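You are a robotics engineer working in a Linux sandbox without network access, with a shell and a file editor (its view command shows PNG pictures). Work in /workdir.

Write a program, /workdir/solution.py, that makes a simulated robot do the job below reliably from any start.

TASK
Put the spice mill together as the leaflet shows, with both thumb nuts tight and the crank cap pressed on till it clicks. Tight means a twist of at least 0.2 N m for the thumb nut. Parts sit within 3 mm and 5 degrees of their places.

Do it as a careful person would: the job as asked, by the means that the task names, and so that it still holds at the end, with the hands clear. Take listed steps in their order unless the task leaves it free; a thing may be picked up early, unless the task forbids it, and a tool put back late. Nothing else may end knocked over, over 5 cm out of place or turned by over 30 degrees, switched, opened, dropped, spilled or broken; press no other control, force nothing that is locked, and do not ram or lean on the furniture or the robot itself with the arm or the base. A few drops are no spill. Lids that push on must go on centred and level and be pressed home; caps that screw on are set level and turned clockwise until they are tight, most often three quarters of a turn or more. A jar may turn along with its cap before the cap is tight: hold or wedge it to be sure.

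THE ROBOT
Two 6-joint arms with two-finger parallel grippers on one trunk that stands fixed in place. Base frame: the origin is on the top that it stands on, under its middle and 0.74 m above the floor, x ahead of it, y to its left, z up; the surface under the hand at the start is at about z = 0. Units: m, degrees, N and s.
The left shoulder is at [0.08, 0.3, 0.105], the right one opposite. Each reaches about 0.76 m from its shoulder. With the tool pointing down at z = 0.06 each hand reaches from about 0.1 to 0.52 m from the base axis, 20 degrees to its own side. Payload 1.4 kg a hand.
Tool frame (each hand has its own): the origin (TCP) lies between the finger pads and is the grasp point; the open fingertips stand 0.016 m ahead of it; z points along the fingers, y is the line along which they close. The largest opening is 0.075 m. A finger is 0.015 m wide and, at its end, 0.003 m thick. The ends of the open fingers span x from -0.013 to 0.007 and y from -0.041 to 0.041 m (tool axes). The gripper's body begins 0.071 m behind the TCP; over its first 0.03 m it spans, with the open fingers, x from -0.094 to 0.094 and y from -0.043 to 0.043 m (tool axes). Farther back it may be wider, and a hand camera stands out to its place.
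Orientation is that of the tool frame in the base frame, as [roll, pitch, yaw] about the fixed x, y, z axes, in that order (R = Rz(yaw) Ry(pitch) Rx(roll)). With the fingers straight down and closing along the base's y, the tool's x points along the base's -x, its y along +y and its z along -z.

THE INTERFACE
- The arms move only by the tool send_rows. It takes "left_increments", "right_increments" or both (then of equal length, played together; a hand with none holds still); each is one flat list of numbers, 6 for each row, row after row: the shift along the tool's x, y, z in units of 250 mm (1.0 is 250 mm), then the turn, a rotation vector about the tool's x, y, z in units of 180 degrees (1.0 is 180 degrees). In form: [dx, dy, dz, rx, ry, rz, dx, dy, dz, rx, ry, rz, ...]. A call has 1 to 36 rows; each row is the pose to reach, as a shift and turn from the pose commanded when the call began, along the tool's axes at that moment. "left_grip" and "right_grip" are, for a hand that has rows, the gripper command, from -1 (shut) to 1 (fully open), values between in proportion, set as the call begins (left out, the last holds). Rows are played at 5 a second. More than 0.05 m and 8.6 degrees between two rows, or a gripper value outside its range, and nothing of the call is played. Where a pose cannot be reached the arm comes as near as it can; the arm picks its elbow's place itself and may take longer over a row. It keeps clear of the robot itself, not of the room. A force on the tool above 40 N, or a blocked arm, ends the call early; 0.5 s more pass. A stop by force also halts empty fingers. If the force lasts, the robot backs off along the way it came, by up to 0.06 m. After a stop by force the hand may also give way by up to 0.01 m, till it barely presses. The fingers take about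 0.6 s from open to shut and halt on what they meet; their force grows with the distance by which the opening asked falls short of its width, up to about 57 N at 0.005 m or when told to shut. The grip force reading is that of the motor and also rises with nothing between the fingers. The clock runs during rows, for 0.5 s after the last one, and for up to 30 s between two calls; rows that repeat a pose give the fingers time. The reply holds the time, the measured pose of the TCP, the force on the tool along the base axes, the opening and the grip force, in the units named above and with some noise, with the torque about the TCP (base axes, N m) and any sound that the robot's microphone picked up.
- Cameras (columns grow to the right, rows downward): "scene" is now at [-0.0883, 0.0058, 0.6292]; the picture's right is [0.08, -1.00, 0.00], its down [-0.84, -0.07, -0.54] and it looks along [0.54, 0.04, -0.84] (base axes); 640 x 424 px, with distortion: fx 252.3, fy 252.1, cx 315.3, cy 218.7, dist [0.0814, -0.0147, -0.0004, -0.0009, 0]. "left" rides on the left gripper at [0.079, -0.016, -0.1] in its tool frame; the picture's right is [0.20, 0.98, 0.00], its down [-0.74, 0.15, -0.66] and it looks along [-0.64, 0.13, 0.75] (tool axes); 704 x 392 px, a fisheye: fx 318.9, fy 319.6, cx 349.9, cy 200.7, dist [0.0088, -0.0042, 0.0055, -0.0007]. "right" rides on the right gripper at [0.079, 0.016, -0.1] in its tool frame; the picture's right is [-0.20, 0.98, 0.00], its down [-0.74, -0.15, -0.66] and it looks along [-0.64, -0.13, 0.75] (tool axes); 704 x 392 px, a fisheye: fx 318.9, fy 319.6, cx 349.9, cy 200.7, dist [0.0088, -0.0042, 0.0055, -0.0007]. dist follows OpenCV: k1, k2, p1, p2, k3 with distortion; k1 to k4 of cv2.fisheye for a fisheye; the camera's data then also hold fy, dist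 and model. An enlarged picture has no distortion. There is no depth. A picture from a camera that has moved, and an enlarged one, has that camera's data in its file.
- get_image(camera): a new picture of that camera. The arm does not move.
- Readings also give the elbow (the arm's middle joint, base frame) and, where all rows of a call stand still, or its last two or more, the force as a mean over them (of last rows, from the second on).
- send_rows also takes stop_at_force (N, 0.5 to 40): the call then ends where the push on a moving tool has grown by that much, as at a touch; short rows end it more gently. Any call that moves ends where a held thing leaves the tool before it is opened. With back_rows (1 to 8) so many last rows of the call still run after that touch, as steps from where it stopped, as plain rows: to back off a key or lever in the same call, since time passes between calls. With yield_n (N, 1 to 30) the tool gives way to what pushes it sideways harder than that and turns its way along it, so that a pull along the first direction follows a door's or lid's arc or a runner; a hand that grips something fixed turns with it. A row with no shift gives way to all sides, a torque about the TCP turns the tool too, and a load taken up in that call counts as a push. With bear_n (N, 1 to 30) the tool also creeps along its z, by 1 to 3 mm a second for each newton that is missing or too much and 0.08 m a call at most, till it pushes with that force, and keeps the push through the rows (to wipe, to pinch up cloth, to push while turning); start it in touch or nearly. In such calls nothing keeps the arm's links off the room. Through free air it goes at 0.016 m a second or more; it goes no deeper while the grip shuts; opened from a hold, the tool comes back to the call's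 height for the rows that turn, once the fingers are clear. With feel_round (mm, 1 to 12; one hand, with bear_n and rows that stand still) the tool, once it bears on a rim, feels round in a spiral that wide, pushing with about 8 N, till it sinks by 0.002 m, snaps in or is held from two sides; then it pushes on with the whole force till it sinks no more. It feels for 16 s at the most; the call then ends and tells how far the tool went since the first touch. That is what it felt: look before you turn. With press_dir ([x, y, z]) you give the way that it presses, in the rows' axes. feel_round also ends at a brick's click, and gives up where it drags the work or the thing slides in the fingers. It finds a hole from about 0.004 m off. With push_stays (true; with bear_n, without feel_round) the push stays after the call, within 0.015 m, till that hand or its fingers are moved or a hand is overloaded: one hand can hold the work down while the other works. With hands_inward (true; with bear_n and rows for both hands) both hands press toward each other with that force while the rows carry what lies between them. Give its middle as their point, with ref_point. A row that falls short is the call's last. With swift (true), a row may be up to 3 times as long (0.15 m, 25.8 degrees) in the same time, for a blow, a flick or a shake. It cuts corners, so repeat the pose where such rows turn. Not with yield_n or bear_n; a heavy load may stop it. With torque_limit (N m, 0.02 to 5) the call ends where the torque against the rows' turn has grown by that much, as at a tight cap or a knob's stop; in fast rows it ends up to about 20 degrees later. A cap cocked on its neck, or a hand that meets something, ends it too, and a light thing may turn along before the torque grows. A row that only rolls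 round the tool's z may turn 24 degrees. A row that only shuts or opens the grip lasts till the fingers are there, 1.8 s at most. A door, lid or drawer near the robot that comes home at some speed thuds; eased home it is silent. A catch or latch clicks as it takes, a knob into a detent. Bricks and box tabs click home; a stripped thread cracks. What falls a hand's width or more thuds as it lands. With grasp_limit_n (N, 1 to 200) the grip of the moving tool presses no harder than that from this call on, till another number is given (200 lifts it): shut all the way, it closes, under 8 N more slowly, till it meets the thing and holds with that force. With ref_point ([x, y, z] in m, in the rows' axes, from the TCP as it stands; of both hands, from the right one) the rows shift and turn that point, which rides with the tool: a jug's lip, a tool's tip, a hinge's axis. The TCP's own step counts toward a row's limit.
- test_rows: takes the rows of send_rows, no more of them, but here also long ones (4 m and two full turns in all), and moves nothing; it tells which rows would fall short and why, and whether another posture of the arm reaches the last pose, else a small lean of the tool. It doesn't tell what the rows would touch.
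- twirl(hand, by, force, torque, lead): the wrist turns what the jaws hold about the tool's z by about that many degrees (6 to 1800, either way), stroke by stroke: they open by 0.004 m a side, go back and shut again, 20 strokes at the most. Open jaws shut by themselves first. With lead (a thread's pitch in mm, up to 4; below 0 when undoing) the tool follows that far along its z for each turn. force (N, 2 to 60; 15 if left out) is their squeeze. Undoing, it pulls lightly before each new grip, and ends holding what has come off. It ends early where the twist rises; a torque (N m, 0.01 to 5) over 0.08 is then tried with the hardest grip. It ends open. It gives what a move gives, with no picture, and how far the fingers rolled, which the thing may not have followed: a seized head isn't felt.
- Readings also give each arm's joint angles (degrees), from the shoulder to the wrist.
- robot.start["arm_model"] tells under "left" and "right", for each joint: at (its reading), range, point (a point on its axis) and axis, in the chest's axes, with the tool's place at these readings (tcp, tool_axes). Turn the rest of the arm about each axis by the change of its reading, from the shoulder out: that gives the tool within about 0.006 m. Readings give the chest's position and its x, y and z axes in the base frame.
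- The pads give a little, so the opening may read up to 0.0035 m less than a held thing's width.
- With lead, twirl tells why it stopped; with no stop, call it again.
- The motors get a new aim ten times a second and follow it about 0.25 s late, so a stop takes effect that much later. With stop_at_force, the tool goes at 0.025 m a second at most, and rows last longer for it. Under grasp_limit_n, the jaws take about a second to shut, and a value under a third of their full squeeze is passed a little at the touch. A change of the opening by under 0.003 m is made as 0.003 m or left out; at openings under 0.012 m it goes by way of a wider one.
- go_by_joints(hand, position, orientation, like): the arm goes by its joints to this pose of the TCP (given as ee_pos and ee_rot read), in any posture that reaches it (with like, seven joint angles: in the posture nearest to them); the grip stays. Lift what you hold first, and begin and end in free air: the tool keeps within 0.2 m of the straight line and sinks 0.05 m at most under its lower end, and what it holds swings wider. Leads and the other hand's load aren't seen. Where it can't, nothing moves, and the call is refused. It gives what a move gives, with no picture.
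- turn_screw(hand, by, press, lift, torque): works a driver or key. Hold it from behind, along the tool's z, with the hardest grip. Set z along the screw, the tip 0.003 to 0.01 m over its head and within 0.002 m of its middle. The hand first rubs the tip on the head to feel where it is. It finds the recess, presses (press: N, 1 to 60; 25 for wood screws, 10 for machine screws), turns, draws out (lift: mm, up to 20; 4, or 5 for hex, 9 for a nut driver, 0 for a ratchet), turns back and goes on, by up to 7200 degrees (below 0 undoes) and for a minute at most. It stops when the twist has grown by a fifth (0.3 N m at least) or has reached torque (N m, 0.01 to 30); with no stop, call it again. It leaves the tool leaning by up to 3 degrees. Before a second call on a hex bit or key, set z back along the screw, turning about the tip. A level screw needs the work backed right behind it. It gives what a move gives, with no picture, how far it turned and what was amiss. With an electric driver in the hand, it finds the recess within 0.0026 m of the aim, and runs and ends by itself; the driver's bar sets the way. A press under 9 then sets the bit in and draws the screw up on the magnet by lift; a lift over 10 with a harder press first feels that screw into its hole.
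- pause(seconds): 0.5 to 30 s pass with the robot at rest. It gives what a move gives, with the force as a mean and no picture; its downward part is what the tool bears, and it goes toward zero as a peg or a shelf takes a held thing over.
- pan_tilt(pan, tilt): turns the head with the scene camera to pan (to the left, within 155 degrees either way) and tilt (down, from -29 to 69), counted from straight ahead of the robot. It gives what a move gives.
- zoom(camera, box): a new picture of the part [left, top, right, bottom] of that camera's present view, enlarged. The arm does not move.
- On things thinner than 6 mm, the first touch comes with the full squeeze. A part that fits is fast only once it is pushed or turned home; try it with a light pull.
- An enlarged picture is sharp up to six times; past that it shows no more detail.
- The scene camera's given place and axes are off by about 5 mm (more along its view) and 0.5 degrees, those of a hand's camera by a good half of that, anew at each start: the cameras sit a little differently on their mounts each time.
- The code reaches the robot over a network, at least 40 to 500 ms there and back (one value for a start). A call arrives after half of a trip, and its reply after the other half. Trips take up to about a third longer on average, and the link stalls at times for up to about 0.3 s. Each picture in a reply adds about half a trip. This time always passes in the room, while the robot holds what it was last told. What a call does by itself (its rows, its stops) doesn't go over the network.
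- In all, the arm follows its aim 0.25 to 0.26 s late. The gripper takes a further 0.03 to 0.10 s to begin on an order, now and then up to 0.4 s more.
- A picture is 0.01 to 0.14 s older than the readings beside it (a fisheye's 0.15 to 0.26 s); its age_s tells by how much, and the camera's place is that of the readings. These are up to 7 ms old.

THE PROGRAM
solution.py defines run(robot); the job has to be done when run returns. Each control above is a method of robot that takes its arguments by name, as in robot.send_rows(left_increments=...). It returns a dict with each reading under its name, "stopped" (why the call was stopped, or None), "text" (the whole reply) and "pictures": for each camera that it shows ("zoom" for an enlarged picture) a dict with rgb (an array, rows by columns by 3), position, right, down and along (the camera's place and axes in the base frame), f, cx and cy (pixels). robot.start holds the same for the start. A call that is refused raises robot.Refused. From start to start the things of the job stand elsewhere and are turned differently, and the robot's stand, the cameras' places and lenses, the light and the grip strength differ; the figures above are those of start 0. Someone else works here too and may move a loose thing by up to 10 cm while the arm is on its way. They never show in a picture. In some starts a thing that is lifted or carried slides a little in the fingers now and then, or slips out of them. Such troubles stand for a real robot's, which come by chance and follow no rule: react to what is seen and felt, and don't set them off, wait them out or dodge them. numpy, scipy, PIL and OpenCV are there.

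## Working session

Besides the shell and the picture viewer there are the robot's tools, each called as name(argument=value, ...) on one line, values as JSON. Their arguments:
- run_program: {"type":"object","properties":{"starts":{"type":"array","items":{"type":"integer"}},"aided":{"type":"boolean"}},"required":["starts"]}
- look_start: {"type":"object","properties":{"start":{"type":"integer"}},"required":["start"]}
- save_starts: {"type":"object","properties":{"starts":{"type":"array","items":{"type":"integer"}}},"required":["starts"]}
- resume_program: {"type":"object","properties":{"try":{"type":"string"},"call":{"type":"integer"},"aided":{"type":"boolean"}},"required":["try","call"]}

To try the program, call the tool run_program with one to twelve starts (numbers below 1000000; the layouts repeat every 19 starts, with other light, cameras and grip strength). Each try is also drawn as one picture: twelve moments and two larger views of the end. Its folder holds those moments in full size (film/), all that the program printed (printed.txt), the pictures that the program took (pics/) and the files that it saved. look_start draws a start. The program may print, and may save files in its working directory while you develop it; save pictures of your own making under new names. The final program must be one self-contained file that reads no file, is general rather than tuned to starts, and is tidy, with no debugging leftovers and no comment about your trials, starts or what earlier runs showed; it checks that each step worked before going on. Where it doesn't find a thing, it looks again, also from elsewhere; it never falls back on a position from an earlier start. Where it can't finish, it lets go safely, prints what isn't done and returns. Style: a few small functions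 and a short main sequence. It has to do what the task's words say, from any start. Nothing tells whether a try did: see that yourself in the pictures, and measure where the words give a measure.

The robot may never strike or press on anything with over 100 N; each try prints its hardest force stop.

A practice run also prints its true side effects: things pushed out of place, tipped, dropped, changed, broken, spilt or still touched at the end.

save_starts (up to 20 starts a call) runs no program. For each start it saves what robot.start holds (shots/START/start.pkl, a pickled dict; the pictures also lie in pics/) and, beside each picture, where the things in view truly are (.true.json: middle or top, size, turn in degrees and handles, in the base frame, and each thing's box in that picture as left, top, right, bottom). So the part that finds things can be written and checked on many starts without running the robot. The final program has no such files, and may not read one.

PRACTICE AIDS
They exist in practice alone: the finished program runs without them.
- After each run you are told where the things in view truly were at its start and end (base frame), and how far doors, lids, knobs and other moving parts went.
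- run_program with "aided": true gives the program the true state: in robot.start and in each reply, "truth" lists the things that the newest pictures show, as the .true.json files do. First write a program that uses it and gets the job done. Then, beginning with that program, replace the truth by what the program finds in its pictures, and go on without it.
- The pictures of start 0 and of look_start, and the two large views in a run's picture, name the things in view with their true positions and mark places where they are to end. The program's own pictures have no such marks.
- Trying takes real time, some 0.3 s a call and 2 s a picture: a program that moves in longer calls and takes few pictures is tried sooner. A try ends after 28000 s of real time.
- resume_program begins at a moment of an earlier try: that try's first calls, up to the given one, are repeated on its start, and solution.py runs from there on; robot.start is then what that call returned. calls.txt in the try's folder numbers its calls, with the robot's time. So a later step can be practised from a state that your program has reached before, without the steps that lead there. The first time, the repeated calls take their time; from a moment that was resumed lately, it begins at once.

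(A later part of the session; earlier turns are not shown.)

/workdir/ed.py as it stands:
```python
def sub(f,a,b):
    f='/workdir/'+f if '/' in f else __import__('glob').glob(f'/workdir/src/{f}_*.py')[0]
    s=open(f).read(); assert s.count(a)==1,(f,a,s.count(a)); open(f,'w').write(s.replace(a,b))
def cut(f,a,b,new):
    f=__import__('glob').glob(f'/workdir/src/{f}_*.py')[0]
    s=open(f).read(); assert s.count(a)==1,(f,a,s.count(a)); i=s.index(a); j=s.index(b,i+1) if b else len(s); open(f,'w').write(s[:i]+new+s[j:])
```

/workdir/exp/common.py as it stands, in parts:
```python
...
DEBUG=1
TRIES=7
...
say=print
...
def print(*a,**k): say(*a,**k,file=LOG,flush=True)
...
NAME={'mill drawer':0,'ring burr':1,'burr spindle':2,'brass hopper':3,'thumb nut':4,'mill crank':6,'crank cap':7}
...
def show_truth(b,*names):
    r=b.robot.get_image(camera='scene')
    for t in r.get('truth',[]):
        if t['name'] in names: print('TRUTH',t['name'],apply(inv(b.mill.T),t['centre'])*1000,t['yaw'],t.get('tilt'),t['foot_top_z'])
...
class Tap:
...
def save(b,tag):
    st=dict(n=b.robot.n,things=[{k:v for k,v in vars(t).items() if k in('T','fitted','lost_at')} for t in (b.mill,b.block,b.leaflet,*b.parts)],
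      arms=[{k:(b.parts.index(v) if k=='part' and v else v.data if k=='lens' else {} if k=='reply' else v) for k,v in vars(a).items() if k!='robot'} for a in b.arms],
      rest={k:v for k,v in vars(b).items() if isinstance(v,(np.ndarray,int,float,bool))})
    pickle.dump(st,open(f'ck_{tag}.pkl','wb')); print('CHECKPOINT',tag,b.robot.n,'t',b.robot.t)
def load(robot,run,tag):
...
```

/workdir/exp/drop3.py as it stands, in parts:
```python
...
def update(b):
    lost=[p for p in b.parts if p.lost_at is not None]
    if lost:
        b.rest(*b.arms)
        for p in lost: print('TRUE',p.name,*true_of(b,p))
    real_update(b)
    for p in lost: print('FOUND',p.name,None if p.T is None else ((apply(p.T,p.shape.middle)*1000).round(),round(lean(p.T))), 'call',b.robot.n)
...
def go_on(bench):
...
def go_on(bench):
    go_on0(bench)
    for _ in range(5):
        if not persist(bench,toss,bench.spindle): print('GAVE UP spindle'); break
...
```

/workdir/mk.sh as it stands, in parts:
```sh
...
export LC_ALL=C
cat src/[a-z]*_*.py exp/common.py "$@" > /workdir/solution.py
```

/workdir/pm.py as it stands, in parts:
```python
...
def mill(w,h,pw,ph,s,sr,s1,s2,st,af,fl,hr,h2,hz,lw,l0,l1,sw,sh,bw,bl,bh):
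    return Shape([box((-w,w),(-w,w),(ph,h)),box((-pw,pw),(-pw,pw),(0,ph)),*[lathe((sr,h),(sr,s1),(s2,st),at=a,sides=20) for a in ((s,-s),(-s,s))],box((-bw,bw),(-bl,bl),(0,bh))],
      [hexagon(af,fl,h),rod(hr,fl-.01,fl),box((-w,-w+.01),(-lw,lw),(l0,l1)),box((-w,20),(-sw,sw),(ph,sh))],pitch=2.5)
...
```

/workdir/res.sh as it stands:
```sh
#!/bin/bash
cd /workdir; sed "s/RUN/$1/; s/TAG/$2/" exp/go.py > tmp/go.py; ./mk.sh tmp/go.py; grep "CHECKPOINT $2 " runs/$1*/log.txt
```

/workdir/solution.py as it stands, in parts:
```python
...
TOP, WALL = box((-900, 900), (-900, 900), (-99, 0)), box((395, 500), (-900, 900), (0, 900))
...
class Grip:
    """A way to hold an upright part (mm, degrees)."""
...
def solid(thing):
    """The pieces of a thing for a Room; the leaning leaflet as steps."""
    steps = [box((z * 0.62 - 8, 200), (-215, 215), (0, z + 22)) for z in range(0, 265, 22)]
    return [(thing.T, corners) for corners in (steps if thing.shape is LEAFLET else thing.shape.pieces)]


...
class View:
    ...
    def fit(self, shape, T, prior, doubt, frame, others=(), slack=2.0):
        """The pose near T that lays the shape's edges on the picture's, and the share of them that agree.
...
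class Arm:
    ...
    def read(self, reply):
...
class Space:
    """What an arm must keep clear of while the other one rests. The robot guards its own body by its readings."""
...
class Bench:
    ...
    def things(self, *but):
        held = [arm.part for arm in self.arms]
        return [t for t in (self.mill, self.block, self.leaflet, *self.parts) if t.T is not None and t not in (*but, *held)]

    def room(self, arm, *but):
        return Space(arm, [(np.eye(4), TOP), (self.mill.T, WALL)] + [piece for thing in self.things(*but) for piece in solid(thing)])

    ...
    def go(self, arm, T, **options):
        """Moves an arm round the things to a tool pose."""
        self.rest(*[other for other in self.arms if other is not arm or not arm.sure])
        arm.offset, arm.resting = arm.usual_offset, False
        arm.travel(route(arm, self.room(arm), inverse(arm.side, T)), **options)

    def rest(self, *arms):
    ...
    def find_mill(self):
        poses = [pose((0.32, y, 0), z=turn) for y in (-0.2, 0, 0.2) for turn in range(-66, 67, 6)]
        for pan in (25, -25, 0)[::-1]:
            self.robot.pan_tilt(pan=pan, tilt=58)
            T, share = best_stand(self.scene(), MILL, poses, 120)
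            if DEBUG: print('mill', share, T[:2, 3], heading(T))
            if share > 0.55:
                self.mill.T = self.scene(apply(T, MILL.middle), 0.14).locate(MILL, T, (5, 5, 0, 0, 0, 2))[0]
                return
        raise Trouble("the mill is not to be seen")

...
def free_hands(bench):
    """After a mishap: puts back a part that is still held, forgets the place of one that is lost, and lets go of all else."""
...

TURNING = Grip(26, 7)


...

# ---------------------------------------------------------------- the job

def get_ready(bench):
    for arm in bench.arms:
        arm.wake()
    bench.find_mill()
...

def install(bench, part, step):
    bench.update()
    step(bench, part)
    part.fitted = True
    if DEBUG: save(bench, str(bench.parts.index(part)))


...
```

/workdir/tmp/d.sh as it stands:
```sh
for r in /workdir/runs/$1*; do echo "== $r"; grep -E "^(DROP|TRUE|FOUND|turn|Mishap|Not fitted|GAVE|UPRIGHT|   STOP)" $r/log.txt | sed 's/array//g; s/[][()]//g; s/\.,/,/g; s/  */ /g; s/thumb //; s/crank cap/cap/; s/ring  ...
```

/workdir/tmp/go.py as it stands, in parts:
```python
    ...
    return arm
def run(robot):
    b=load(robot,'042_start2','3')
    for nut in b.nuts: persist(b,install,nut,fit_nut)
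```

```bash
cd /workdir && bash tmp/d.sh 055
```

```text
== /workdir/runs/055_start10

DROP hopper call 64 lean 81 458. -180. 128.
TRUE hopper 485, -259, 34, 17.0, 83 | FOUND hopper 484, -257, 41, 83 call 69
turn hopper -0.17, 1, -0.115 8.0 right tilts 3 0 lean 83 84 0.48 -0.23 0.4 -0.2
Mishap: the fingers do not get round the hopper.
turn hopper -0.17, 1, -0.115 8.0 right tilts 4 0 lean 83 84 0.48 -0.23 0.36 -0.27
TRUE hopper 335, -300, 34, -29.0, 83 | FOUND hopper 338, -299, 37, 83 call 106
turn hopper 0.17, 1, -0.115 10.0 right tilts 53 31 lean 83 0 0.35 -0.27 0.37 -0.18
Mishap: the hopper sits askew in the fingers. | UPRIGHT hopper
DROP hopper call 142 lean 65 339. -299. 157.
TRUE hopper 342, -321, 32, -91.0, 0 | FOUND hopper 346, -322, 34, 0 call 147 | UPRIGHT hopper
DROP hopper call 161 lean 70 456. -269. 120.
TRUE hopper 384, -326, 32, -55.0, 150 | FOUND hopper None call 216
Mishap: not found.
TRUE hopper 384, -326, 32, -55.0, 150 | FOUND hopper None call 275
Mishap: not found.
TRUE hopper 384, -326, 32, -55.0, 150 | FOUND hopper None call 333
Mishap: not found.
GAVE UP hopper | UPRIGHT spindle
DROP spindle call 350 lean 36 306. -210. 83.
TRUE spindle 348, -172, 9, 21.0, 95 | FOUND spindle 353, -172, 8, 94 call 358
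turn spindle 1, 0, 0.078 5.9 right tilts 0 0 lean 94 94 0.37 -0.22 0.14 -0.15
TRUE spindle 187, -154, 9, -87.0, 94 | FOUND spindle 187, -153, 8, 94 call 390
turn spindle 1, 0, 0.078 7.2 right tilts 28 66 lean 94 0 0.13 -0.15 0.28 0.03 | UPRIGHT spindle
DROP spindle call 400 lean 35 432. -302. 117.
TRUE spindle 407, -377, 9, 20.0, 95 | FOUND spindle None call 497
Mishap: the spindle is not to be found.
TRUE spindle 407, -377, 9, 19.0, 95 | FOUND spindle 409, -372, 6, 93 call 601
turn spindle 1, 0, 0.078 5.9 right tilts 1 0 lean 93 94 0.36 -0.36 0.49 -0.29
Mishap: the spindle is not where it was.
TRUE spindle 407, -377, 9, 19.0, 95 | FOUND spindle 407, -372, 8, 94 call 701
turn spindle 1, 0, 0.078 5.5 right tilts 20 20 lean 94 94 0.35 -0.36 0.22 -0.2 
Mishap: the spindle is not where it was.
GAVE UP spindle
== /workdir/runs/055_start20

DROP hopper call 69 lean 78 460. -302. 121.
TRUE hopper 442, -386, 34, 2.0, 83 | FOUND hopper 448, -377, 42, 84 call 74
turn hopper 0, 1, -0.115 1.2 right tilts 18 50 lean 84 16 0.45 -0.35 0.46 -0.31
TRUE hopper 445, -314, 32, 149.0, 0 | FOUND hopper 454, -308, 35, 0 call 100 | UPRIGHT hopper
DROP hopper call 111 lean 88 392. 214. 158.
TRUE hopper 456, 140, 34, -156.0, 83 | FOUND hopper 450, 147, 39, 82 call 116
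turn hopper 0, 1, -0.115 8.0 left tilts 22 20 lean 82 83 0.44 0.18 0.34 0.42
Mishap: the fingers do not get round the hopper.
turn hopper 0, 1, -0.115 6.6 left tilts 41 40 lean 83 83 0.44 0.18 0.25 0.33
Mishap: the hopper is not where it was.
TRUE hopper 459, 135, 32, -154.0, 149 | FOUND hopper None call 191
Mishap: not found.
GAVE UP hopper
 STOP 197 stopped in row 28 right hand: the arm was blocked hand on something outside; the commanded pose is n
Mishap: the right arm was stopped stopped in row 28 right hand: the arm was blocked hand on something outside;
 STOP 203 stopped in row 26 right hand: the arm was blocked hand on something outside; the commanded pose is n
Mishap: the right arm was stopped stopped in row 26 right hand: the arm was blocked hand on something outside;
 STOP 209 stopped in row 26 right hand: the arm was blocked hand on something outside; the commanded pose is n
Mishap: the right arm was stopped stopped in row 26 right hand: the arm was blocked hand on something outside; | UPRIGHT hopper | UPRIGHT spindle
DROP spindle call 225 lean 54 339. 271. 97.
TRUE spindle 354, 315, 9, 2.0, 95 | FOUND spindle 347, 324, 9, 93 call 234
turn spindle 1, 0, 0.078 9.0 left tilts 27 66 lean 93 0 0.35 0.27 0.33 -0.07 | UPRIGHT spindle
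DROP spindle call 244 lean 39 275. -274. 151.
TRUE spindle 239, -209, 9, -161.0, 95 | FOUND spindle 245, -209, 10, 96 call 253
turn spindle 1, 0, 0.078 5.9 right tilts 1 0 lean 96 94 0.26 -0.26 0.49 -0.22
TRUE spindle 452, -276, 9, -29.0, 94 | FOUND spindle 459, -269, 12, 94 call 280
turn spindle 1, 0, 0.078 10.0 right tilts 27 66 lean 94 0 0.49 -0.22 0.33 -0.07 | UPRIGHT spindle
DROP spindle call 291 lean 32 460. -270. 146.
TRUE spindle 454, -181, 9, -178.0, 95 | FOUND spindle 458, -175, 10, 95 call 300
turn spindle 1, 0, 0.078 1.8 left tilts 47 48 lean 95 0 0.46 -0.23 0.33 -0.07 | UPRIGHT spindle
DROP spindle call 319 lean 34 396. 212. 118.
TRUE spindle 371, 147, 9, -32.0, 95 | FOUND spindle 369, 154, 9, 95 call 328
turn spindle 1, 0, 0.078 6.9 right tilts 29 66 lean 95 0 0.4 0.2 0.33 -0.07 | UPRIGHT spindle
DROP spindle call 346 lean 31 280. -271. 125.
== /workdir/runs/055_start21

DROP hopper call 62 lean 68 427. -333. 120.
TRUE hopper 339, -284, 32, 166.0, 150 | FOUND hopper None call 129
Mishap: not found.
TRUE hopper 339, -284, 32, 166.0, 150 | FOUND hopper None call 193
Mishap: not found.
TRUE hopper 339, -284, 32, 166.0, 150 | FOUND hopper None call 262
Mishap: not found.
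GAVE UP hopper
 STOP 268 stopped in row 28 left hand: the arm was blocked hand on something outside; the commanded pose is no
Mishap: the left arm was stopped stopped in row 28 left hand: the arm was blocked hand on something outside; t
 STOP 274 stopped in row 24 left hand: the force on the tool passed its limit at 40 N the readings are from af
Mishap: the left arm was stopped stopped in row 24 left hand: the force on the tool passed its limit at 40 N t
 STOP 280 stopped in row 27 left hand: the arm was blocked hand on something outside; the commanded pose is no
Mishap: the left arm was stopped stopped in row 27 left hand: the arm was blocked hand on something outside; t | UPRIGHT hopper
 STOP 287 stopped in row 28 left hand: the arm was blocked hand on something outside; the commanded pose is no
Mishap: the left arm was stopped stopped in row 28 left hand: the arm was blocked hand on something outside; t
 STOP 293 stopped in row 27 left hand: the arm was blocked hand on something outside; the commanded pose is no
Mishap: the left arm was stopped stopped in row 27 left hand: the arm was blocked hand on something outside; t
 STOP 299 stopped in row 27 left hand: the arm was blocked hand on something outside; the commanded pose is no
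Mishap: the left arm was stopped stopped in row 27 left hand: the arm was blocked hand on something outside; t | UPRIGHT hopper | UPRIGHT spindle
DROP spindle call 321 lean 17 162. 115. 83.
TRUE spindle 202, 65, 9, -150.0, 95 | FOUND spindle 201, 56, 7, 95 call 329
turn spindle 1, 0, 0.078 5.9 left tilts 0 0 lean 95 94 0.17 0.1 0.17 0. 
TRUE spindle 217, 46, 9, -65.0, 94 | FOUND spindle 214, 36, 8, 95 call 356
turn spindle 1, 0, 0.078 7.1 left tilts 28 66 lean 95 0 0.16 0.01 0.32 -0.13 | UPRIGHT spindle
DROP spindle call 368 lean 5 400. 330. 154.
TRUE spindle 468, 363, 9, -73.0, 95 | FOUND spindle 473, 350, 9, 95 call 378
turn spindle 1, 0, 0.078 5.9 left tilts 20 20 lean 95 94 0.42 0.34 0.17 0. 
TRUE spindle 222, 32, 9, -55.0, 94 | FOUND spindle 219, 22, 8, 94 call 404
turn spindle 1, 0, 0.078 7.2 left tilts 28 66 lean 94 0 0.17 -0.01 0.32 -0.13 | UPRIGHT spindle
DROP spindle call 416 lean 3 336. 300. 93.
TRUE spindle 379, 306, 9, -107.0, 95 | FOUND spindle 384, 295, 8, 95 call 426
turn spindle 1, 0, 0.078 5.9 left tilts 0 0 lean 95 94 0.33 0.31 0.17 0. 
TRUE spindle 220, 40, 9, -66.0, 94 | FOUND spindle 217, 30, 7, 94 call 452
turn spindle 1, 0, 0.078 6.6 left tilts 28 66 lean 94 0 0.17 0. 0.32 -0.13 | UPRIGHT spindle
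DROP spindle call 464 lean 37 160. 122. 142.
TRUE spindle 85, 79, 9, -4.0, 95 | FOUND spindle 83, 71, 9, 96 call 474
turn spindle 1, 0, 0.078 3.5 left tilts 38 40 lean 96 94 0.13 0.1 0.17 0. 
TRUE spindle 220, 35, 9, 143.0, 94 | FOUND spindle 217, 25, 8, 95 call 505
turn spindle 1, 0, 0.078 6.8 left tilts 28 66 lean 95 0 0.17 -0. 0.32 -0.13 | UPRIGHT spindle
DROP spindle call 516 lean 35 220. 33. 93.
== /workdir/runs/055_start24

Mishap: the hopper is not where it was.
TRUE hopper 598, -92, 32, 170.0, 0 | FOUND hopper 594, -79, 30, 1 call 63
DROP hopper call 82 lean 64 457. -208. 113.
TRUE hopper 469, -231, 41, -147.0, 22 | FOUND hopper None call 136
Mishap: not found.
TRUE hopper 470, -230, 40, -145.0, 20 | FOUND hopper None call 196
Mishap: not found.
TRUE hopper 470, -231, 40, -144.0, 20 | FOUND hopper None call 260
Mishap: not found.
GAVE UP hopper
 STOP 266 stopped in row 25 right hand: the force on the tool passed its limit at 40 N the readings are from a
Mishap: the right arm was stopped stopped in row 25 right hand: the force on the tool passed its limit at 40 N
 STOP 272 stopped in row 22 right hand: the arm was blocked hand on something outside; the commanded pose is n
Mishap: the right arm was stopped stopped in row 22 right hand: the arm was blocked hand on something outside;
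 STOP 278 stopped in row 27 right hand: the arm was blocked hand on something outside; the commanded pose is n
Mishap: the right arm was stopped stopped in row 27 right hand: the arm was blocked hand on something outside; | UPRIGHT hopper
 STOP 285 stopped in row 25 right hand: the force on the tool passed its limit at 40 N the readings are from a
Mishap: the right arm was stopped stopped in row 25 right hand: the force on the tool passed its limit at 40 N
 STOP 291 stopped in row 22 right hand: the arm was blocked hand on something outside; the commanded pose is n
Mishap: the right arm was stopped stopped in row 22 right hand: the arm was blocked hand on something outside;
 STOP 297 stopped in row 26 right hand: the arm was blocked hand on something outside; the commanded pose is n
Mishap: the right arm was stopped stopped in row 26 right hand: the arm was blocked hand on something outside; | UPRIGHT hopper | UPRIGHT spindle
DROP spindle call 313 lean 11 186. -148. 162.
TRUE spindle 129, -98, 9, -131.0, 95 | FOUND spindle 123, -97, 9, 94 call 321
turn spindle 1, 0, 0.078 5.9 right tilts 21 20 lean 94 94 0.17 -0.13 0.22 -0.2 
TRUE spindle 196, -156, 9, -153.0, 94 | FOUND spindle 190, -154, 9, 94 call 345
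turn spindle 1, 0, 0.078 8.3 right tilts 28 66 lean 94 0 0.22 -0.2 0.31 0.04 | UPRIGHT spindle
DROP spindle call 357 lean 40 190. -150. 106.
TRUE spindle 221, -83, 9, 155.0, 95 | FOUND spindle 217, -82, 9, 92 call 365
turn spindle 1, 0, 0.078 5.9 right tilts 22 20 lean 92 94 0.2 -0.13 0.22 -0.2 
TRUE spindle 195, -155, 9, -153.0, 94 | FOUND spindle 192, -152, 9, 93 call 389
turn spindle 1, 0, 0.078 8.3 right tilts 27 66 lean 93 0 0.22 -0.2 0.31 0.04 | UPRIGHT spindle
DROP spindle call 401 lean 1 457. -2. 154.
TRUE spindle 458, 55, 9, 177.0, 95 | FOUND spindle 447, 64, 9, 93 call 410
turn spindle 1, 0, 0.078 8.7 left tilts 27 66 lean 93 0 0.45 0.01 0.31 0.04 | UPRIGHT spindle
DROP spindle call 421 lean 39 404. -120. 146.
TRUE spindle 335, -199, 11, 117.0, 91 | FOUND spindle 333, -195, 8, 93 call 429
turn spindle 1, 0, 0.078 0.7 right tilts 21 20 lean 93 94 0.38 -0.16 0.22 -0.2 
TRUE spindle 198, -152, 9, 7.0, 94 | FOUND spindle 192, -149, 9, 94 call 453
turn spindle 1, 0, 0.078 8.3 right tilts 28 66 lean 94 0 0.22 -0.2 0.31 0.04 | UPRIGHT spindle
DROP spindle call 465 lean 15 455. -5. 96.
```

```bash
cd /workdir && grep -E "pointing|TRUTH mill crank|Mishap|^reach|confirm crank" runs/054_start21/log.txt | tail -22 | cut -c1-140; grep -B12 -A12 "do not get round" runs/054_start10/log.txt | cut -c1-150
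```

```text
reach 9.1 0 0 195
Mishap: the ring burr is not where it was.
  confirm crank True [ 0.1  -0.08  0.24  5.13 -0.34  3.3 ]
TRUTH mill crank [  8.91 -25.37 156.  ] -87.0 6 [0.135, 0.176]
TRUTH mill crank [  9.91 -25.35 157.  ] -87.0 2 [0.139, 0.176]
reach 6.7 1 24 150
  pointing 3.168084349690279
TRUTH mill crank [  9.91 -25.35 157.  ] -87.0 2 [0.139, 0.176]
  pointing -2.012103848475437
TRUTH mill crank [  5.91 -25.42 157.  ] -92.0 2 [0.139, 0.176]
  pointing -2.8764227239457685
TRUTH mill crank [  5.89 -24.42 157.  ] -93.0 2 [0.139, 0.175]
  pointing -2.452417183157369
TRUTH mill crank [  5.91 -25.42 157.  ] -92.0 2 [0.139, 0.176]
Mishap: the crank does not point as the leaflet shows.
reach 4.2 0 48 30
  pointing -2.615331879405862
TRUTH mill crank [  4.91 -25.44 157.  ] -93.0 2 [0.139, 0.176]
  pointing -1.570331356536546
TRUTH mill crank [  5.91 -25.42 157.  ] -92.0 2 [0.139, 0.176]
TRUTH mill crank [  5.91 -25.42 157.  ] -92.0 2 [0.139, 0.176]
CHECKPOINT 3 506 t 1151.6
  check block shown 1.00 share 0.78
  check thumb nut shown 1.00 share 0.72
  check thumb nut shown 1.00 share 0.81
  check crank shown 0.80 share 0.88
  check crank cap shown 0.99 share 0.97
plan thumb nut 4.7 left26 8 -30
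  spot thumb nut 0.81 [-4.56  1.61 -0.11  0.17  0.57 -0.31] #125
   far [-5.9   2.76  0.39  0.44  1.08 -0.77]
  spot thumb nut 0.84 [ 0.3   0.42 -0.41  0.06 -0.22 -0.04] #126
   near [-2.98  1.74 -0.81  0.41  0.52 -0.67]
   at [ -0.3    0.87 -10.67   0.46   0.47  -0.27] [-1.6  2.1 11.1]
Mishap: the fingers do not get round the thumb nut.
  check block shown 1.00 share 0.77
  check thumb nut shown 1.00 share 0.72
  check thumb nut shown 1.00 share 0.81
  check crank shown 0.80 share 0.88
  check crank cap shown 0.99 share 0.98
plan thumb nut 3.6 left26 16 -105
  spot thumb nut 0.80 [ 1.33 -0.09 -0.24  0.08  0.12 -0.58] #127
   far [ 2.7   3.63  0.04  0.84 -0.3  -0.79]
  spot thumb nut 0.80 [ 0.54  0.69  0.99  0.64  0.02 -0.15] #128
   near [-1.08  0.57  0.4   0.5   0.73  0.01]
   at [-0.98  2.66 -1.62  0.53  0.3  -0.14] [0.8 0.7 2.3]
  hold thumb nut 25.4 56.8N 0.76 [ 1.14 -0.3  -0.6   0.08 -0.33 -0.16] [-1.16 -0.29 11.33] #129
```

```bash
cd /workdir && cat exp/go.py; cp -r src old/src_055; python3 - <<'E'
from ed import *
cut('k','def install(bench, part, step):',None,'''def install(bench, part, fit):
    bench.update()
    fit(bench, part)
    part.fitted = True
    if DEBUG: save(bench, str(bench.parts.index(part)))


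def withdraw(bench):
    bench.rest(*bench.arms)


def persist(bench, action, *things):
    """Does an action, and after a mishap begins it anew; tells whether it worked in the end."""
    for arm in bench.arms:
        arm.mishaps.clear()
    for _ in range(TRIES):
        try:
            free_hands(bench)
            action(bench, *things)
            return True
        except Exception as trouble:
            print(f"Mishap: {trouble}.")
            if DEBUG: say(bench.robot.n, str(trouble)[:90], '' if isinstance(trouble, Trouble) else __import__('traceback').format_exc()[-900:])
            for arm in bench.arms:
                arm.mishaps.append(arm.q)
                arm.sure = False
    return False


def run(robot):
    if DEBUG: robot = Tap(robot)
    bench = Bench(robot)
    if DEBUG and RESUME: bench = load(robot.r, *RESUME)
    fits = (fit_drawer, fit_ring, fit_spindle, fit_hopper, fit_nut, fit_nut, fit_crank, fit_cap)
    steps = [("find the mill", get_ready), *[(f"fit the {part.name}", install, part, fit) for part, fit in zip(bench.parts, fits)],
             ("point the crank", point_crank)]
    if DEBUG and RESUME: steps = steps[1 + sum(part.fitted for part in bench.parts):]
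    while steps and persist(bench, *steps[0][1:]):
        steps.pop(0)
    persist(bench, withdraw)
    print("Not done: " + ", ".join(step[0] for step in steps) + "." if steps else "The mill is put together.")
    if DEBUG: say([step[0] for step in steps]); show_truth(bench, *NAME)
''')
sub('k','TURNING = Grip(26, 7)\n','TURNING = Grip(26, 7)\n')
sub('k','# ---------------------------------------------------------------- the job\n','# ---------------------------------------------------------------- the job\n\nTRIES = 7\n\n')
sub('i','''        return Space(arm, [(np.eye(4), TOP), (self.mill.T, WALL)] + [piece for thing in self.things(*but) for piece in solid(thing)])''','''        walls = [(np.eye(4), TOP)] + [(self.mill.T, WALL)] * (self.mill.T is not None)
        return Space(arm, walls + [piece for thing in self.things(*but) for piece in solid(thing)])''')
sub('i','for pan in (25, -25, 0)[::-1]:','for pan in (0, -25, 25):')
sub('exp/common.py','TRIES=7\n','RESUME=None\n')
open('exp/go.py','w').write("\nRESUME=('RUN','TAG')\n")
for f in ('exp/drop2.py','exp/drop3.py'):
    open(f,'a').write('''
def run(robot):
    bench=Bench(Tap(robot))
    if persist(bench,get_ready): go_on(bench)
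''')
E
sed -i 's/Not fitted/Not done/' tmp/d.sh; ./mk.sh; python3 -c "import ast;ast.parse(open('solution.py').read())"
```

```text
def run(robot):
    go_on(load(robot,'RUN','TAG'))
```

run_program(starts=[25,26,27,28,29,30,31,32], aided=true)

```text
start 25: the program ran to its end; ended at 1735 s after 1153 calls; force stops 0; side effects: none; picture: runs/056_start25/film.png
truly, at the start (base frame, m): mill drawer middle [0.306, -0.135, 0.02], turned 172.0 degrees; ring burr middle [0.189, 0.176, 0.013], turned -114.0 degrees; burr spindle middle [0.346, 0.315, 0.063], turned -105.0 degrees; brass hopper middle [0.284, -0.32, 0.032], turned -45.0 degrees; mill crank middle [0.53, -0.105, 0.016], turned -91.0 degrees; thumb nut middle [0.417, -0.101, 0.009], turned 31.0 degrees; thumb nut middle [0.335, 0.177, 0.009], turned -155.0 degrees; crank cap middle [0.454, 0.097, 0.009], turned 57.0 degrees; spindle block middle [0.346, 0.315, 0.008], turned -105.0 degrees; leaflet middle [0.603, 0.244, 0.133], turned -94.0 degrees
truly, at the end (base frame, m): mill drawer middle [0.29, 0.031, 0.029], turned -90.0 degrees; ring burr middle [0.325, 0.031, 0.073], turned -30.0 degrees; burr spindle middle [0.324, 0.03, 0.107], turned -150.0 degrees; brass hopper middle [0.324, 0.031, 0.106], turned -57.0 degrees; mill crank middle [0.324, -0.006, 0.158], turned -91.0 degrees; thumb nut middle [0.274, 0.081, 0.086], turned -157.0 degrees; thumb nut middle [0.376, -0.021, 0.086], turned 163.0 degrees; crank cap middle [0.324, 0.03, 0.162], turned 44.0 degrees; spindle block middle [0.345, 0.315, 0.008], turned -105.0 degrees
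823 the right arm was stopped (stopped in row 5 (right hand): the held thing left the tool; th 
[]

start 26: the program ran to its end; ended at 1333 s after 767 calls; force stops 0; side effects: none; picture: runs/056_start26/film.png
truly, at the start (base frame, m): mill drawer middle [0.358, 0.517, 0.02], turned -60.0 degrees; ring burr middle [0.424, 0.311, 0.013], turned 3.0 degrees; burr spindle middle [0.595, 0.216, 0.063], turned -119.0 degrees; brass hopper middle [0.358, 0.011, 0.032], turned 51.0 degrees; mill crank middle [0.241, 0.039, 0.016], turned -106.0 degrees; thumb nut middle [0.287, -0.119, 0.009], turned -146.0 degrees; thumb nut middle [0.063, 0.111, 0.009], turned 93.0 degrees; crank cap middle [0.554, 0.488, 0.009], turned 4.0 degrees; spindle block middle [0.595, 0.216, 0.008], turned -119.0 degrees; leaflet middle [0.715, 0.115, 0.133], turned -135.0 degrees
truly, at the end (base frame, m): mill drawer middle [0.332, 0.205, 0.029], turned -135.0 degrees; ring burr middle [0.357, 0.181, 0.073], turned -75.0 degrees; burr spindle middle [0.356, 0.181, 0.107], turned -134.0 degrees; brass hopper middle [0.356, 0.181, 0.106], turned 90.0 degrees; mill crank middle [0.331, 0.155, 0.157], turned -134.0 degrees; thumb nut middle [0.357, 0.252, 0.086], turned 170.0 degrees; thumb nut middle [0.357, 0.108, 0.086], turned -35.0 degrees; crank cap middle [0.356, 0.181, 0.162], turned -87.0 degrees
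117 the left arm was stopped (stopped in row 13 (left hand): the held thing left the tool; the 
[]

start 27: the program ran to its end; ended at 1605 s after 819 calls; force stops 0; side effects: none; picture: runs/056_start27/film.png
truly, at the start (base frame, m): mill drawer middle [0.184, 0.11, 0.02], turned -54.0 degrees; ring burr middle [0.431, 0.322, 0.013], turned 168.0 degrees; burr spindle middle [0.298, 0.265, 0.063], turned -101.0 degrees; brass hopper middle [0.428, -0.26, 0.032], turned -120.0 degrees; mill crank middle [0.171, -0.165, 0.016], turned 54.0 degrees; thumb nut middle [0.314, -0.523, 0.009], turned 171.0 degrees; thumb nut middle [0.291, -0.266, 0.009], turned -116.0 degrees; crank cap middle [0.443, -0.088, 0.009], turned -58.0 degrees; spindle block middle [0.298, 0.265, 0.008], turned -101.0 degrees; leaflet middle [0.611, 0.21, 0.133], turned -88.0 degrees; wooden key middle [0.315, 0.711, 0.006], turned -87.0 degrees
truly, at the end (base frame, m): mill drawer middle [0.29, -0.071, 0.029], turned -90.0 degrees; ring burr middle [0.325, -0.069, 0.073], turned 150.0 degrees; burr spindle middle [0.324, -0.07, 0.107], turned -149.0 degrees; brass hopper middle [0.324, -0.07, 0.106], turned -45.0 degrees; mill crank middle [0.325, -0.106, 0.157], turned -90.0 degrees; thumb nut middle [0.376, -0.121, 0.086], turned 95.0 degrees; thumb nut middle [0.274, -0.019, 0.086], turned -112.0 degrees; crank cap middle [0.324, -0.07, 0.162], turned 6.0 degrees; spindle block middle [0.298, 0.265, 0.008], turned -100.0 degrees
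[]

start 28: the program ran to its end; ended at 411 s after 130 calls; force stops 0; side effects: none; picture: runs/056_start28/film.png
truly, at the start (base frame, m): mill drawer middle [0.146, 0.148, 0.02], turned 152.0 degrees; ring burr middle [0.25, 0.506, 0.013], turned -67.0 degrees; burr spindle middle [0.354, 0.456, 0.063], turned -109.0 degrees; brass hopper middle [0.391, -0.121, 0.032], turned 126.0 degrees; mill crank middle [0.12, -0.155, 0.016], turned -70.0 degrees; thumb nut middle [0.269, 0.043, 0.009], turned 103.0 degrees; thumb nut middle [0.467, 0.076, 0.009], turned 146.0 degrees; crank cap middle [0.328, 0.364, 0.009], turned 15.0 degrees; leaflet middle [0.573, 0.367, 0.133], turned -94.0 degrees; spindle block middle [0.354, 0.456, 0.008], turned -109.0 degrees
truly, at the end (base frame, m): mill drawer middle [0.272, 0.004, 0.029], turned -85.0 degrees; ring burr middle [0.25, 0.506, 0.013], turned -67.0 degrees; burr spindle middle [0.354, 0.456, 0.063], turned -109.0 degrees; brass hopper middle [0.391, -0.121, 0.032], turned 126.0 degrees; mill crank middle [0.12, -0.155, 0.016], turned -70.0 degrees; thumb nut middle [0.269, 0.043, 0.009], turned 105.0 degrees; thumb nut middle [0.467, 0.076, 0.009], turned 146.0 degrees; crank cap middle [0.328, 0.364, 0.009], turned 15.0 degrees; leaflet middle [0.573, 0.367, 0.133], turned -94.0 degrees
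71 the drawer is not where it was 
80 the drawer is not where it was 
89 the drawer is not where it was 
98 the drawer is not where it was 
107 the drawer is not where it was 
116 the drawer is not where it was 
125 the drawer is not where it was 
['fit the drawer', 'fit the ring burr', 'fit the spindle', 'fit the hopper', 'fit the thumb nut', 'fit the thumb nut', 'fit the crank', 'fit the crank cap', 'point the crank']

start 29: the program ran to its end; ended at 1536 s after 917 calls; force stops 0; side effects: none; picture: runs/056_start29/film.png
truly, at the start (base frame, m): mill drawer middle [0.199, 0.334, 0.02], turned 164.0 degrees; ring burr middle [0.392, 0.195, 0.013], turned 88.0 degrees; burr spindle middle [0.222, 0.183, 0.063], turned -101.0 degrees; brass hopper middle [0.325, -0.164, 0.032], turned 97.0 degrees; mill crank middle [0.421, -0.029, 0.016], turned 20.0 degrees; thumb nut middle [0.04, -0.129, 0.009], turned 129.0 degrees; thumb nut middle [0.317, 0.153, 0.009], turned 171.0 degrees; crank cap middle [0.161, -0.024, 0.009], turned -63.0 degrees; leaflet middle [0.549, 0.296, 0.133], turned -86.0 degrees; spindle block middle [0.222, 0.183, 0.008], turned -101.0 degrees
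truly, at the end (base frame, m): mill drawer middle [0.24, 0.029, 0.029], turned -90.0 degrees; ring burr middle [0.275, 0.03, 0.073], turned 151.0 degrees; burr spindle middle [0.275, 0.029, 0.107], turned -149.0 degrees; brass hopper middle [0.275, 0.029, 0.106], turned 135.0 degrees; mill crank middle [0.276, -0.008, 0.157], turned -89.0 degrees; thumb nut middle [0.224, 0.081, 0.086], turned -50.0 degrees; thumb nut middle [0.326, -0.021, 0.086], turned 116.0 degrees; crank cap middle [0.275, 0.028, 0.163], turned 41.0 degrees; leaflet middle [0.549, 0.296, 0.133], turned -86.0 degrees; spindle block middle [0.221, 0.184, 0.008], turned -102.0 degrees
299 the fingers do not get round the thumb nut 
[]

start 30: the program ran to its end; ended at 1512 s after 955 calls; force stops 0; side effects: none; picture: runs/056_start30/film.png
truly, at the start (base frame, m): mill drawer middle [0.288, 0.325, 0.02], turned -160.0 degrees; ring burr middle [0.386, 0.376, 0.013], turned -60.0 degrees; burr spindle middle [0.323, 0.166, 0.063], turned -74.0 degrees; brass hopper middle [0.34, -0.263, 0.032], turned -87.0 degrees; mill crank middle [0.453, -0.108, 0.016], turned 116.0 degrees; thumb nut middle [0.145, -0.227, 0.009], turned -128.0 degrees; thumb nut middle [0.172, 0.004, 0.009], turned -141.0 degrees; crank cap middle [0.272, -0.162, 0.009], turned 39.0 degrees; leaflet middle [0.548, 0.289, 0.133], turned -94.0 degrees; spindle block middle [0.323, 0.166, 0.008], turned -74.0 degrees
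truly, at the end (base frame, m): mill drawer middle [0.29, -0.02, 0.029], turned -90.0 degrees; ring burr middle [0.325, -0.02, 0.073], turned -89.0 degrees; burr spindle middle [0.324, -0.02, 0.107], turned -92.0 degrees; brass hopper middle [0.324, -0.02, 0.106], turned -45.0 degrees; mill crank middle [0.323, -0.057, 0.157], turned -91.0 degrees; thumb nut middle [0.376, -0.071, 0.086], turned 123.0 degrees; thumb nut middle [0.274, 0.031, 0.086], turned 176.0 degrees; crank cap middle [0.324, -0.021, 0.163], turned 49.0 degrees; leaflet middle [0.548, 0.289, 0.133], turned -94.0 degrees; spindle block middle [0.322, 0.166, 0.008], turned -74.0 degrees
[]

start 31: the program ran to its end; ended at 1723 s after 952 calls; force stops 0; side effects: none; picture: runs/056_start31/film.png
truly, at the start (base frame, m): mill drawer middle [0.2, 0.208, 0.02], turned -77.0 degrees; ring burr middle [0.391, 0.167, 0.013], turned 148.0 degrees; burr spindle middle [0.416, 0.271, 0.063], turned -96.0 degrees; brass hopper middle [0.562, -0.129, 0.032], turned -56.0 degrees; mill crank middle [0.272, -0.254, 0.016], turned 52.0 degrees; thumb nut middle [0.183, -0.07, 0.009], turned -55.0 degrees; thumb nut middle [0.451, -0.155, 0.009], turned -180.0 degrees; crank cap middle [0.341, -0.152, 0.009], turned 99.0 degrees; spindle block middle [0.416, 0.271, 0.008], turned -96.0 degrees; leaflet middle [0.586, 0.295, 0.133], turned -93.0 degrees
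truly, at the end (base frame, m): mill drawer middle [0.29, -0.02, 0.029], turned -90.0 degrees; ring burr middle [0.325, -0.02, 0.073], turned 90.0 degrees; burr spindle middle [0.324, -0.02, 0.107], turned -149.0 degrees; brass hopper middle [0.324, -0.02, 0.106], turned -45.0 degrees; mill crank middle [0.325, -0.057, 0.157], turned -89.0 degrees; thumb nut middle [0.274, 0.031, 0.086], turned -67.0 degrees; thumb nut middle [0.376, -0.071, 0.086], turned -27.0 degrees; crank cap middle [0.324, -0.021, 0.162], turned 72.0 degrees; spindle block middle [0.415, 0.271, 0.008], turned -96.0 degrees; leaflet middle [0.586, 0.295, 0.133], turned -93.0 degrees
286 the thumb nut is not where it was 
[]

start 32: the program ran to its end; ended at 1592 s after 884 calls; force stops 0; side effects: none; picture: runs/056_start32/film.png
truly, at the start (base frame, m): mill drawer middle [0.21, 0.156, 0.02], turned 157.0 degrees; ring burr middle [0.314, 0.148, 0.013], turned -114.0 degrees; burr spindle middle [0.426, 0.208, 0.063], turned -59.0 degrees; brass hopper middle [0.516, -0.315, 0.032], turned -117.0 degrees; mill crank middle [0.338, -0.304, 0.016], turned 160.0 degrees; thumb nut middle [0.129, -0.044, 0.009], turned 159.0 degrees; thumb nut middle [0.389, -0.232, 0.009], turned 159.0 degrees; crank cap middle [0.354, 0.222, 0.009], turned 44.0 degrees; spindle block middle [0.426, 0.208, 0.008], turned -59.0 degrees; leaflet middle [0.617, 0.177, 0.133], turned -92.0 degrees
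truly, at the end (base frame, m): mill drawer middle [0.29, -0.019, 0.029], turned -90.0 degrees; ring burr middle [0.325, -0.019, 0.073], turned -150.0 degrees; burr spindle middle [0.325, -0.02, 0.107], turned -90.0 degrees; brass hopper middle [0.324, -0.02, 0.106], turned -45.0 degrees; mill crank middle [0.325, -0.056, 0.157], turned -90.0 degrees; thumb nut middle [0.274, 0.031, 0.086], turned 173.0 degrees; thumb nut middle [0.376, -0.071, 0.086], turned 145.0 degrees; crank cap middle [0.325, -0.02, 0.162], turned 18.0 degrees
[]
```

```bash
cd /workdir && awk '/CHECKPOINT 2/{f=1} /CHECKPOINT 3/{exit} f' runs/056_start25/log.txt | grep -v "^  check" | cut -c1-150
```

```text
CHECKPOINT 2 193 t 306.6
plan hopper -1.3 right21 32 -90
relay 2.2 right hopper 21 0 [ 0.22 -0.18] 90
  spot hopper 0.85 [-5.89 -2.45 -2.84 -0.08  0.88  0.63] #61
   far [-2.33 -2.4  -1.68 -0.01  0.17  0.5 ]
  spot hopper 0.80 [ 1.72  0.26 -0.34 -0.02 -0.2  -0.25] #62
   near [ 1.72 -1.21 -0.36 -0.05 -0.03 -0.58]
   at [-0.03 -0.05  0.36 -0.09 -0.12 -0.4 ] [ 0.1 -0.2  1.7]
  hold hopper 20.1 56.7N 0.77 [-0.34 -0.12  0.28 -0.12 -0.12 -0.09] [-2.   -0.08 33.56] #63
  hold hopper 20.1 56.7N 0.78 [ 0.08  0.1  -0.03  0.07 -0.03  0.05] [-1.95 -0.02 33.53] #64
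plan hopper 1.4 left21 24 165
  spot hopper 0.91 [ 2.74 -1.27  3.89 -0.75  0.47 -0.22] #65
   far [ 8.29  3.39  0.35 -0.33  0.18  0.15]
  spot hopper 0.88 [-0.71 -0.64 -0.44 -0.06 -0.04 -0.04] #66
   near [ 1.02  0.53 -5.66  0.4   0.44  0.07]
   at [-4.16 -0.74 -5.55  0.65  0.38 -0.45] [0.3 0.2 2.1]
  hold hopper 20.1 57.2N 0.87 [ 0.41  0.12 -0.17 -0.09  0.23  0.03] [10.56  0.23 34.27] #67
route margin -2.2915458397530983
  hold hopper 19.8 57.5N 0.70 [ 1.5  -0.11 -0.71  0.06 -0.66  0.15] [11.65  0.11 33.68] #68
  sight 0.92 [-0.08 -0.37  0.06  0.41 -0.05  0.15] #69
  align [  3.95  -3.01 -56.59  -1.05  -0.39   0.03]
  sight 0.90 [-0.73 -0.45 -0.81  0.69 -0.14  0.12] #70
  align [ 2.08 -0.71  2.36 -0.8   0.04 -0.47]
  sight 0.91 [-1.12 -1.29 -0.14  0.46 -0.17 -0.03] #71
  align [ 0.6   0.72 -0.94  0.71 -0.09 -0.07]
   dip (0, 0) [ 1.09 -1.42 -6.93  0.58  1.35  0.11] [-1.5  0.9 -1.8]
   advance 4.1 [0.19 1.87 1.92 0.19 0.15 0.31] [ 4.7 -3.5  1.4]
   advance 0.0 [0.18 0.89 0.07 0.21 0.07 0.14] [ 2.5 -2.1  1. ]
  hold hopper 19.8 56.7N 0.67 [ 0.02  0.01 -0.16  0.05 -0.06 -0.08] [11.64  0.08 33.53] #72
  sight 0.91 [-1.01 -1.   -0.55  0.47 -0.15 -0.  ] #73
  align [ 0.64 -1.   -0.39 -0.06 -0.13 -0.23]
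  sight 0.91 [-0.89 -0.53 -0.36  0.4  -0.14  0.11] #74
  align [ 0.59  0.84 -0.58  0.34 -0.19 -0.47]
  sight 0.90 [-0.95 -0.71 -0.22  0.42 -0.23 -0.04] #75
  align [ 0.03  0.51 -0.51  0.21  0.03  0.12]
   dip (0, 0) [ 0.56 -0.77 -1.91  0.4   0.61 -0.26] [-3.6  3.6  2.3]
   dip shake [-0.15 -1.03 -1.66  0.28  0.72 -0.34] [0.5 0.3 1.2]
  hold hopper 19.8 56.4N 0.66 [ 0.16  0.01 -0.02  0.13 -0.69 -0.05] [11.39  0.01 33.65] #76
  sight 0.90 [-0.83 -0.65 -0.68  0.42 -0.06  0.16] #77
  align [ 0.49  3.46  0.94  1.09 -0.27  0.12]
  sight 0.90 [-0.73 -0.51 -0.66  0.46 -0.16  0.04] #78
  align [ 1.01 -0.3   0.67  0.39 -0.15  0.35]
  sight 0.91 [-1.04 -0.54 -0.63  0.41 -0.16  0.08] #79
  align [ 1.11 -0.35  0.62  0.42 -0.23  0.12]
  sight 0.91 [-0.7  -0.39 -0.23  0.42 -0.17  0.1 ] #80
  align [ 0.37  0.81  0.4   0.68 -0.14 -0.18]
   dip (1.1, 0) [ 0.7  -0.31 -2.08 -0.02  0.59  0.04] [-3.8  3.1  2.5]
   dip shake [-0.26 -0.56 -1.82 -0.16  0.73  0.05] [ 0.4 -0.5  2.7]
  hold hopper 19.8 57.0N 0.67 [ 0.09  0.   -0.11  0.09 -0.29  0.16] [11.31 -0.01 33.6 ] #81
  sight 0.91 [-1.1  -1.29 -0.67  0.45 -0.04 -0.03] #82
  align [ 2.18  0.1  -1.39  1.38 -0.15  0.24]
  sight 0.89 [-0.94 -0.73 -0.16  0.39 -0.12  0.04] #83
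  align [-0.25 -0.86  0.98  0.89  0.11  0.25]
  sight 0.88 [-1.06 -0.21 -0.25  0.47 -0.35  0.16] #84
  align [ 0.28 -0.57  1.02  1.    0.15  0.46]
  sight 0.90 [-0.96 -0.83 -0.33  0.37 -0.07  0.08] #85
  align [ 1.58  0.61  0.97  1.32 -0.36  0.23]
   dip (-1.1, 0) [-0.41  0.23 -1.98 -0.62  0.65 -0.11] [-3.8  3.5  2.5]
   dip shake [-0.55  0.49 -1.58 -0.69  0.61 -0.01] [ 0.6 -0.7  0.8]
  hold hopper 19.8 56.6N 0.67 [-0.03  0.01  0.04  0.    0.13  0.08] [11.36  0.01 33.61] #86
  sight 0.90 [-1.21 -1.24 -0.78  0.4   0.01  0.03] #87
  align [ 0.23  0.96  0.71  1.14 -0.35  0.14]
  sight 0.91 [-0.81 -0.64 -0.34  0.44 -0.18  0.03] #88
  align [-0.01  0.24  0.88  0.4   0.33 -0.15]
   dip (0, 0.9) [ 0.73  0.02 -2.02  0.15  0.19  0.14] [-4.2  2.8  2. ]
   dip shake [-0.69 -0.12 -1.88  0.08  0.38  0.1 ] [-1.2  0.  -0.4]
  hold hopper 19.5 56.9N 0.68 [ 0.04  0.02 -0.06  0.13 -0.13  0.33] [11.32  0.02 33.58] #89
  sight 0.91 [-0.65 -0.31 -0.73  0.4   0.01  0.23] #90
  align [ 3.08  1.92 -1.58  1.12  0.13  0.02]
  sight 0.91 [-0.78 -0.27  0.64  0.3  -0.23  0.11] #91
  align [ 0.96 -0.16 -0.72  0.52  0.59  0.24]
  sight 0.91 [-0.5  -0.3  -0.51  0.49 -0.2   0.04] #92
  align [ 0.8  -0.47  2.49  0.13  0.31  0.24]
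  sight 0.91 [-0.73 -0.53 -0.31  0.44 -0.19  0.07] #93
  align [ 0.93 -0.46  0.05  0.43  0.53  0.1 ]
   dip (0, -0.9) [ 0.1   0.01 -2.04  0.07  0.04  0.16] [-3.4  3.3  1.5]
   dip shake [-0.42  0.22 -1.67 -0.01  0.08  0.24] [ 0.3 -0.6  1.5]
  hold hopper 19.5 56.6N 0.68 [ 0.07 -0.04  0.05 -0.02  0.1   0.1 ] [11.45  0.02 33.61] #94
  sight 0.91 [-1.16 -1.03 -0.75  0.43 -0.05 -0.05] #95
  align [-0.23  2.3  -1.51  0.86  0.4  -0.04]
  sight 0.91 [-0.8  -0.71 -0.01  0.31 -0.19  0.07] #96
  align [-0.07  0.61 -1.23  0.51  0.44  0.  ]
   dip (2.2, 0) [ 0.89 -0.56 -1.76  0.16  0.26 -0.03] [-4.4  3.1  1.5]
   dip shake [-2.78  1.46 -2.22  0.54  0.88  0.09] [-0.2 -0.5  0.4]
  hold hopper 19.5 56.8N 0.67 [ 0.07 -0.02 -0.04 -0.08 -0.19 -0.23] [11.41 -0.   33.6 ] #97
  sight 0.91 [-0.18 -0.2  -0.65  0.4   0.01  0.29] #98
  align [ 5.84 -4.8   0.85  0.36 -0.61 -0.45]
  sight 0.90 [-0.21 -0.36 -0.86  0.5  -0.19  0.17] #99
  align [1.05 0.3  1.24 0.02 0.11 0.08]
  sight 0.90 [-0.31 -0.5  -0.88  0.52 -0.19  0.14] #100
  align [ 0.71  0.    0.98 -0.03  0.2   0.04]
  sight 0.90 [-0.34 -0.36 -0.48  0.46 -0.2   0.13] #101
  align [ 0.74  0.02  0.84 -0.01  0.23  0.11]
   dip (-2.2, 0) [ 0.29  0.39 -2.9   0.64  0.3  -0.01] [-2.3  1.3 -0.7]
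   advance 12.6 [ 0.36 -0.76 19.97 -0.6  -0.64 -0.15] [ 2.8 -3.   4.1]
   shake [-4.78  4.08 18.06  0.36  0.36  0.05] [-0.8  0.2 -1.1]
   advance 12.1 [-0.06 -0.44 19.63 -0.68 -0.58  0.05] [ 2.7 -3.9  4.6]
   shake [-4.27  3.19 17.52  0.    0.27  0.2 ] [-0.6  0.   4.8]
  hold hopper 19.5 56.8N 0.68 [-0.23 -0.01 -0.06 -0.17  1.59 -0.01] [12.11  0.08 33.22] #102
  sight 0.90 [ 0.29 -0.02 -0.68  0.43  0.16  0.23] #103
  align [ 9.57 -5.72 -0.88 -0.21 -0.58 -0.34]
  sight 0.91 [-0.88 -0.93 -0.14  0.35 -0.17 -0.04] #104
  align [ 1.19  1.15 -0.32  0.12  0.3   0.23]
  sight 0.91 [-0.63 -0.15 -0.57  0.45 -0.14  0.04] #105
  align [ 0.67  0.12 -0.21 -0.06  0.33 -0.46]
  sight 0.91 [-1.15 -0.61 -0.36  0.43 -0.18 -0.01] #106
  align [ 1.09  0.7  -0.23  0.04  0.34  0.2 ]
   dip (0, 0) [ 0.58  0.84 -3.73  1.02  0.21 -0.2 ] [-1.6  1.1 -1.8]
   advance 11.8 [-0.63  0.13 10.72  0.32  0.12 -0.23] [ 4.1 -4.6  0.3]
   advance 4.7 [-0.49  0.6   2.2   0.43  0.14 -0.22] [ 4.4 -3.6  0.2]
   advance 0.0 [-0.37 -0.12  1.5  -0.14 -0.1  -0.  ] [ 3.9 -5.   1.2]
   shake [-1.14  0.29  0.79 -0.02  0.05 -0.12] [ 1.3 -0.9  2.4]
  sight 0.89 [-0.7  -1.59 -0.44  0.47  0.03 -0.09] #107
  spot hopper 0.67 [-0.45  0.69  0.62  0.08  0.11 -0.12] #108
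  confirm hopper True [-0.45  0.69  0.62  0.08  0.11 -0.12]
  BIAS seat hopper 0.65 along -1.15 of 187 [-0.51  0.73  0.74] in tool [20.18  0.12 74.31]
```

```bash
cd /workdir && awk '/CHECKPOINT wake/{f=1} f' runs/056_start28/log.txt | grep -v "^  check" | cut -c1-150 | head -40
```

```text
CHECKPOINT wake 50 t 97.0
plan drawer -3.2 left65 0 0
relay 5.8 left drawer 57 0 [0.24 0.  ] 0
  spot drawer 0.70 [ 0.51 -0.86 -0.9  -0.1  -0.12 -0.05] #25
   far [-1.32 -3.49  0.23 -1.14  0.36  0.09]
  spot drawer 0.70 [ 0.62 -0.98  1.01 -0.52  0.31 -0.03] #26
   near [ 0.73 -1.92  3.01 -1.15  0.37  0.05]
   at [ 0.12  0.22  1.21 -0.17  0.12  0.09] [-0.3  0.3  2. ]
  hold drawer 56.2 58.8N 0.68 [-1.81  0.1  -2.29 -0.4  -1.71 -0.16] [40.96  0.55  5.08] #27
route margin -11.695329666137695
  hold drawer 56.2 58.7N 0.65 [ 0.27 -0.01 -0.81 -0.11 -2.35 -0.02] [40.99  0.54  5.95] #28
plan drawer 5.4 right28 32 90
  spot drawer 0.44 [ 1.   -4.86  8.71  0.56  0.49  2.81] #29
Mishap: the drawer is not where it was.
     drawer [-0. -0. -1.] share 0.62 evidence 1.57 heading 1
     drawer [ 1. -0. -0.] share 0.46 evidence 1.39 heading -42
     drawer [ 0.07 -0.    1.  ] share 0.58 evidence 1.43 heading 7
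     drawer [ 0.04  1.   -0.  ] share 0.55 evidence 1.44 heading 9
     drawer [ 0.04 -1.   -0.  ] share 0.52 evidence 1.37 heading 174
    drawer [ 0.01  0.   -1.  ] share 0.62 shown 0.96 filled 0.84 of patch 0.92
  patch [ 0.3 -0. ] 1791 drawer #30
plan drawer 2.5 right28 32 90
  spot drawer 0.44 [-6.37  2.68 12.68  0.57 -0.12  2.79] #31
Mishap: the drawer is not where it was.
     drawer [-0. -0. -1.] share 0.63 evidence 1.58 heading 1
     drawer [ 1. -0. -0.] share 0.47 evidence 1.39 heading -66
     drawer [ 0.07 -0.    1.  ] share 0.56 evidence 1.41 heading 0
     drawer [ 0.04  1.   -0.  ] share 0.53 evidence 1.42 heading 6
     drawer [ 0.04 -1.   -0.  ] share 0.53 evidence 1.37 heading 174
    drawer [ 0.01  0.01 -1.  ] share 0.63 shown 0.96 filled 0.84 of patch 0.92
  patch [ 0.3 -0. ] 1796 drawer #32
plan drawer 0.4 right28 40 90
  spot drawer 0.46 [-6.41  1.73  9.54  0.14 -0.86  3.46] #33
Mishap: the drawer is not where it was.
     drawer [-0. -0. -1.] share 0.62 evidence 1.57 heading 1
     drawer [ 1. -0. -0.] share 0.47 evidence 1.39 heading -42
     drawer [ 0.07 -0.    1.  ] share 0.58 evidence 1.43 heading 7
     drawer [ 0.04  1.   -0.  ] share 0.52 evidence 1.42 heading 6
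     drawer [ 0.04 -1.   -0.  ] share 0.50 evidence 1.34 heading 165
    drawer [ 0.02  0.01 -1.  ] share 0.62 shown 0.96 filled 0.85 of patch 0.92
```

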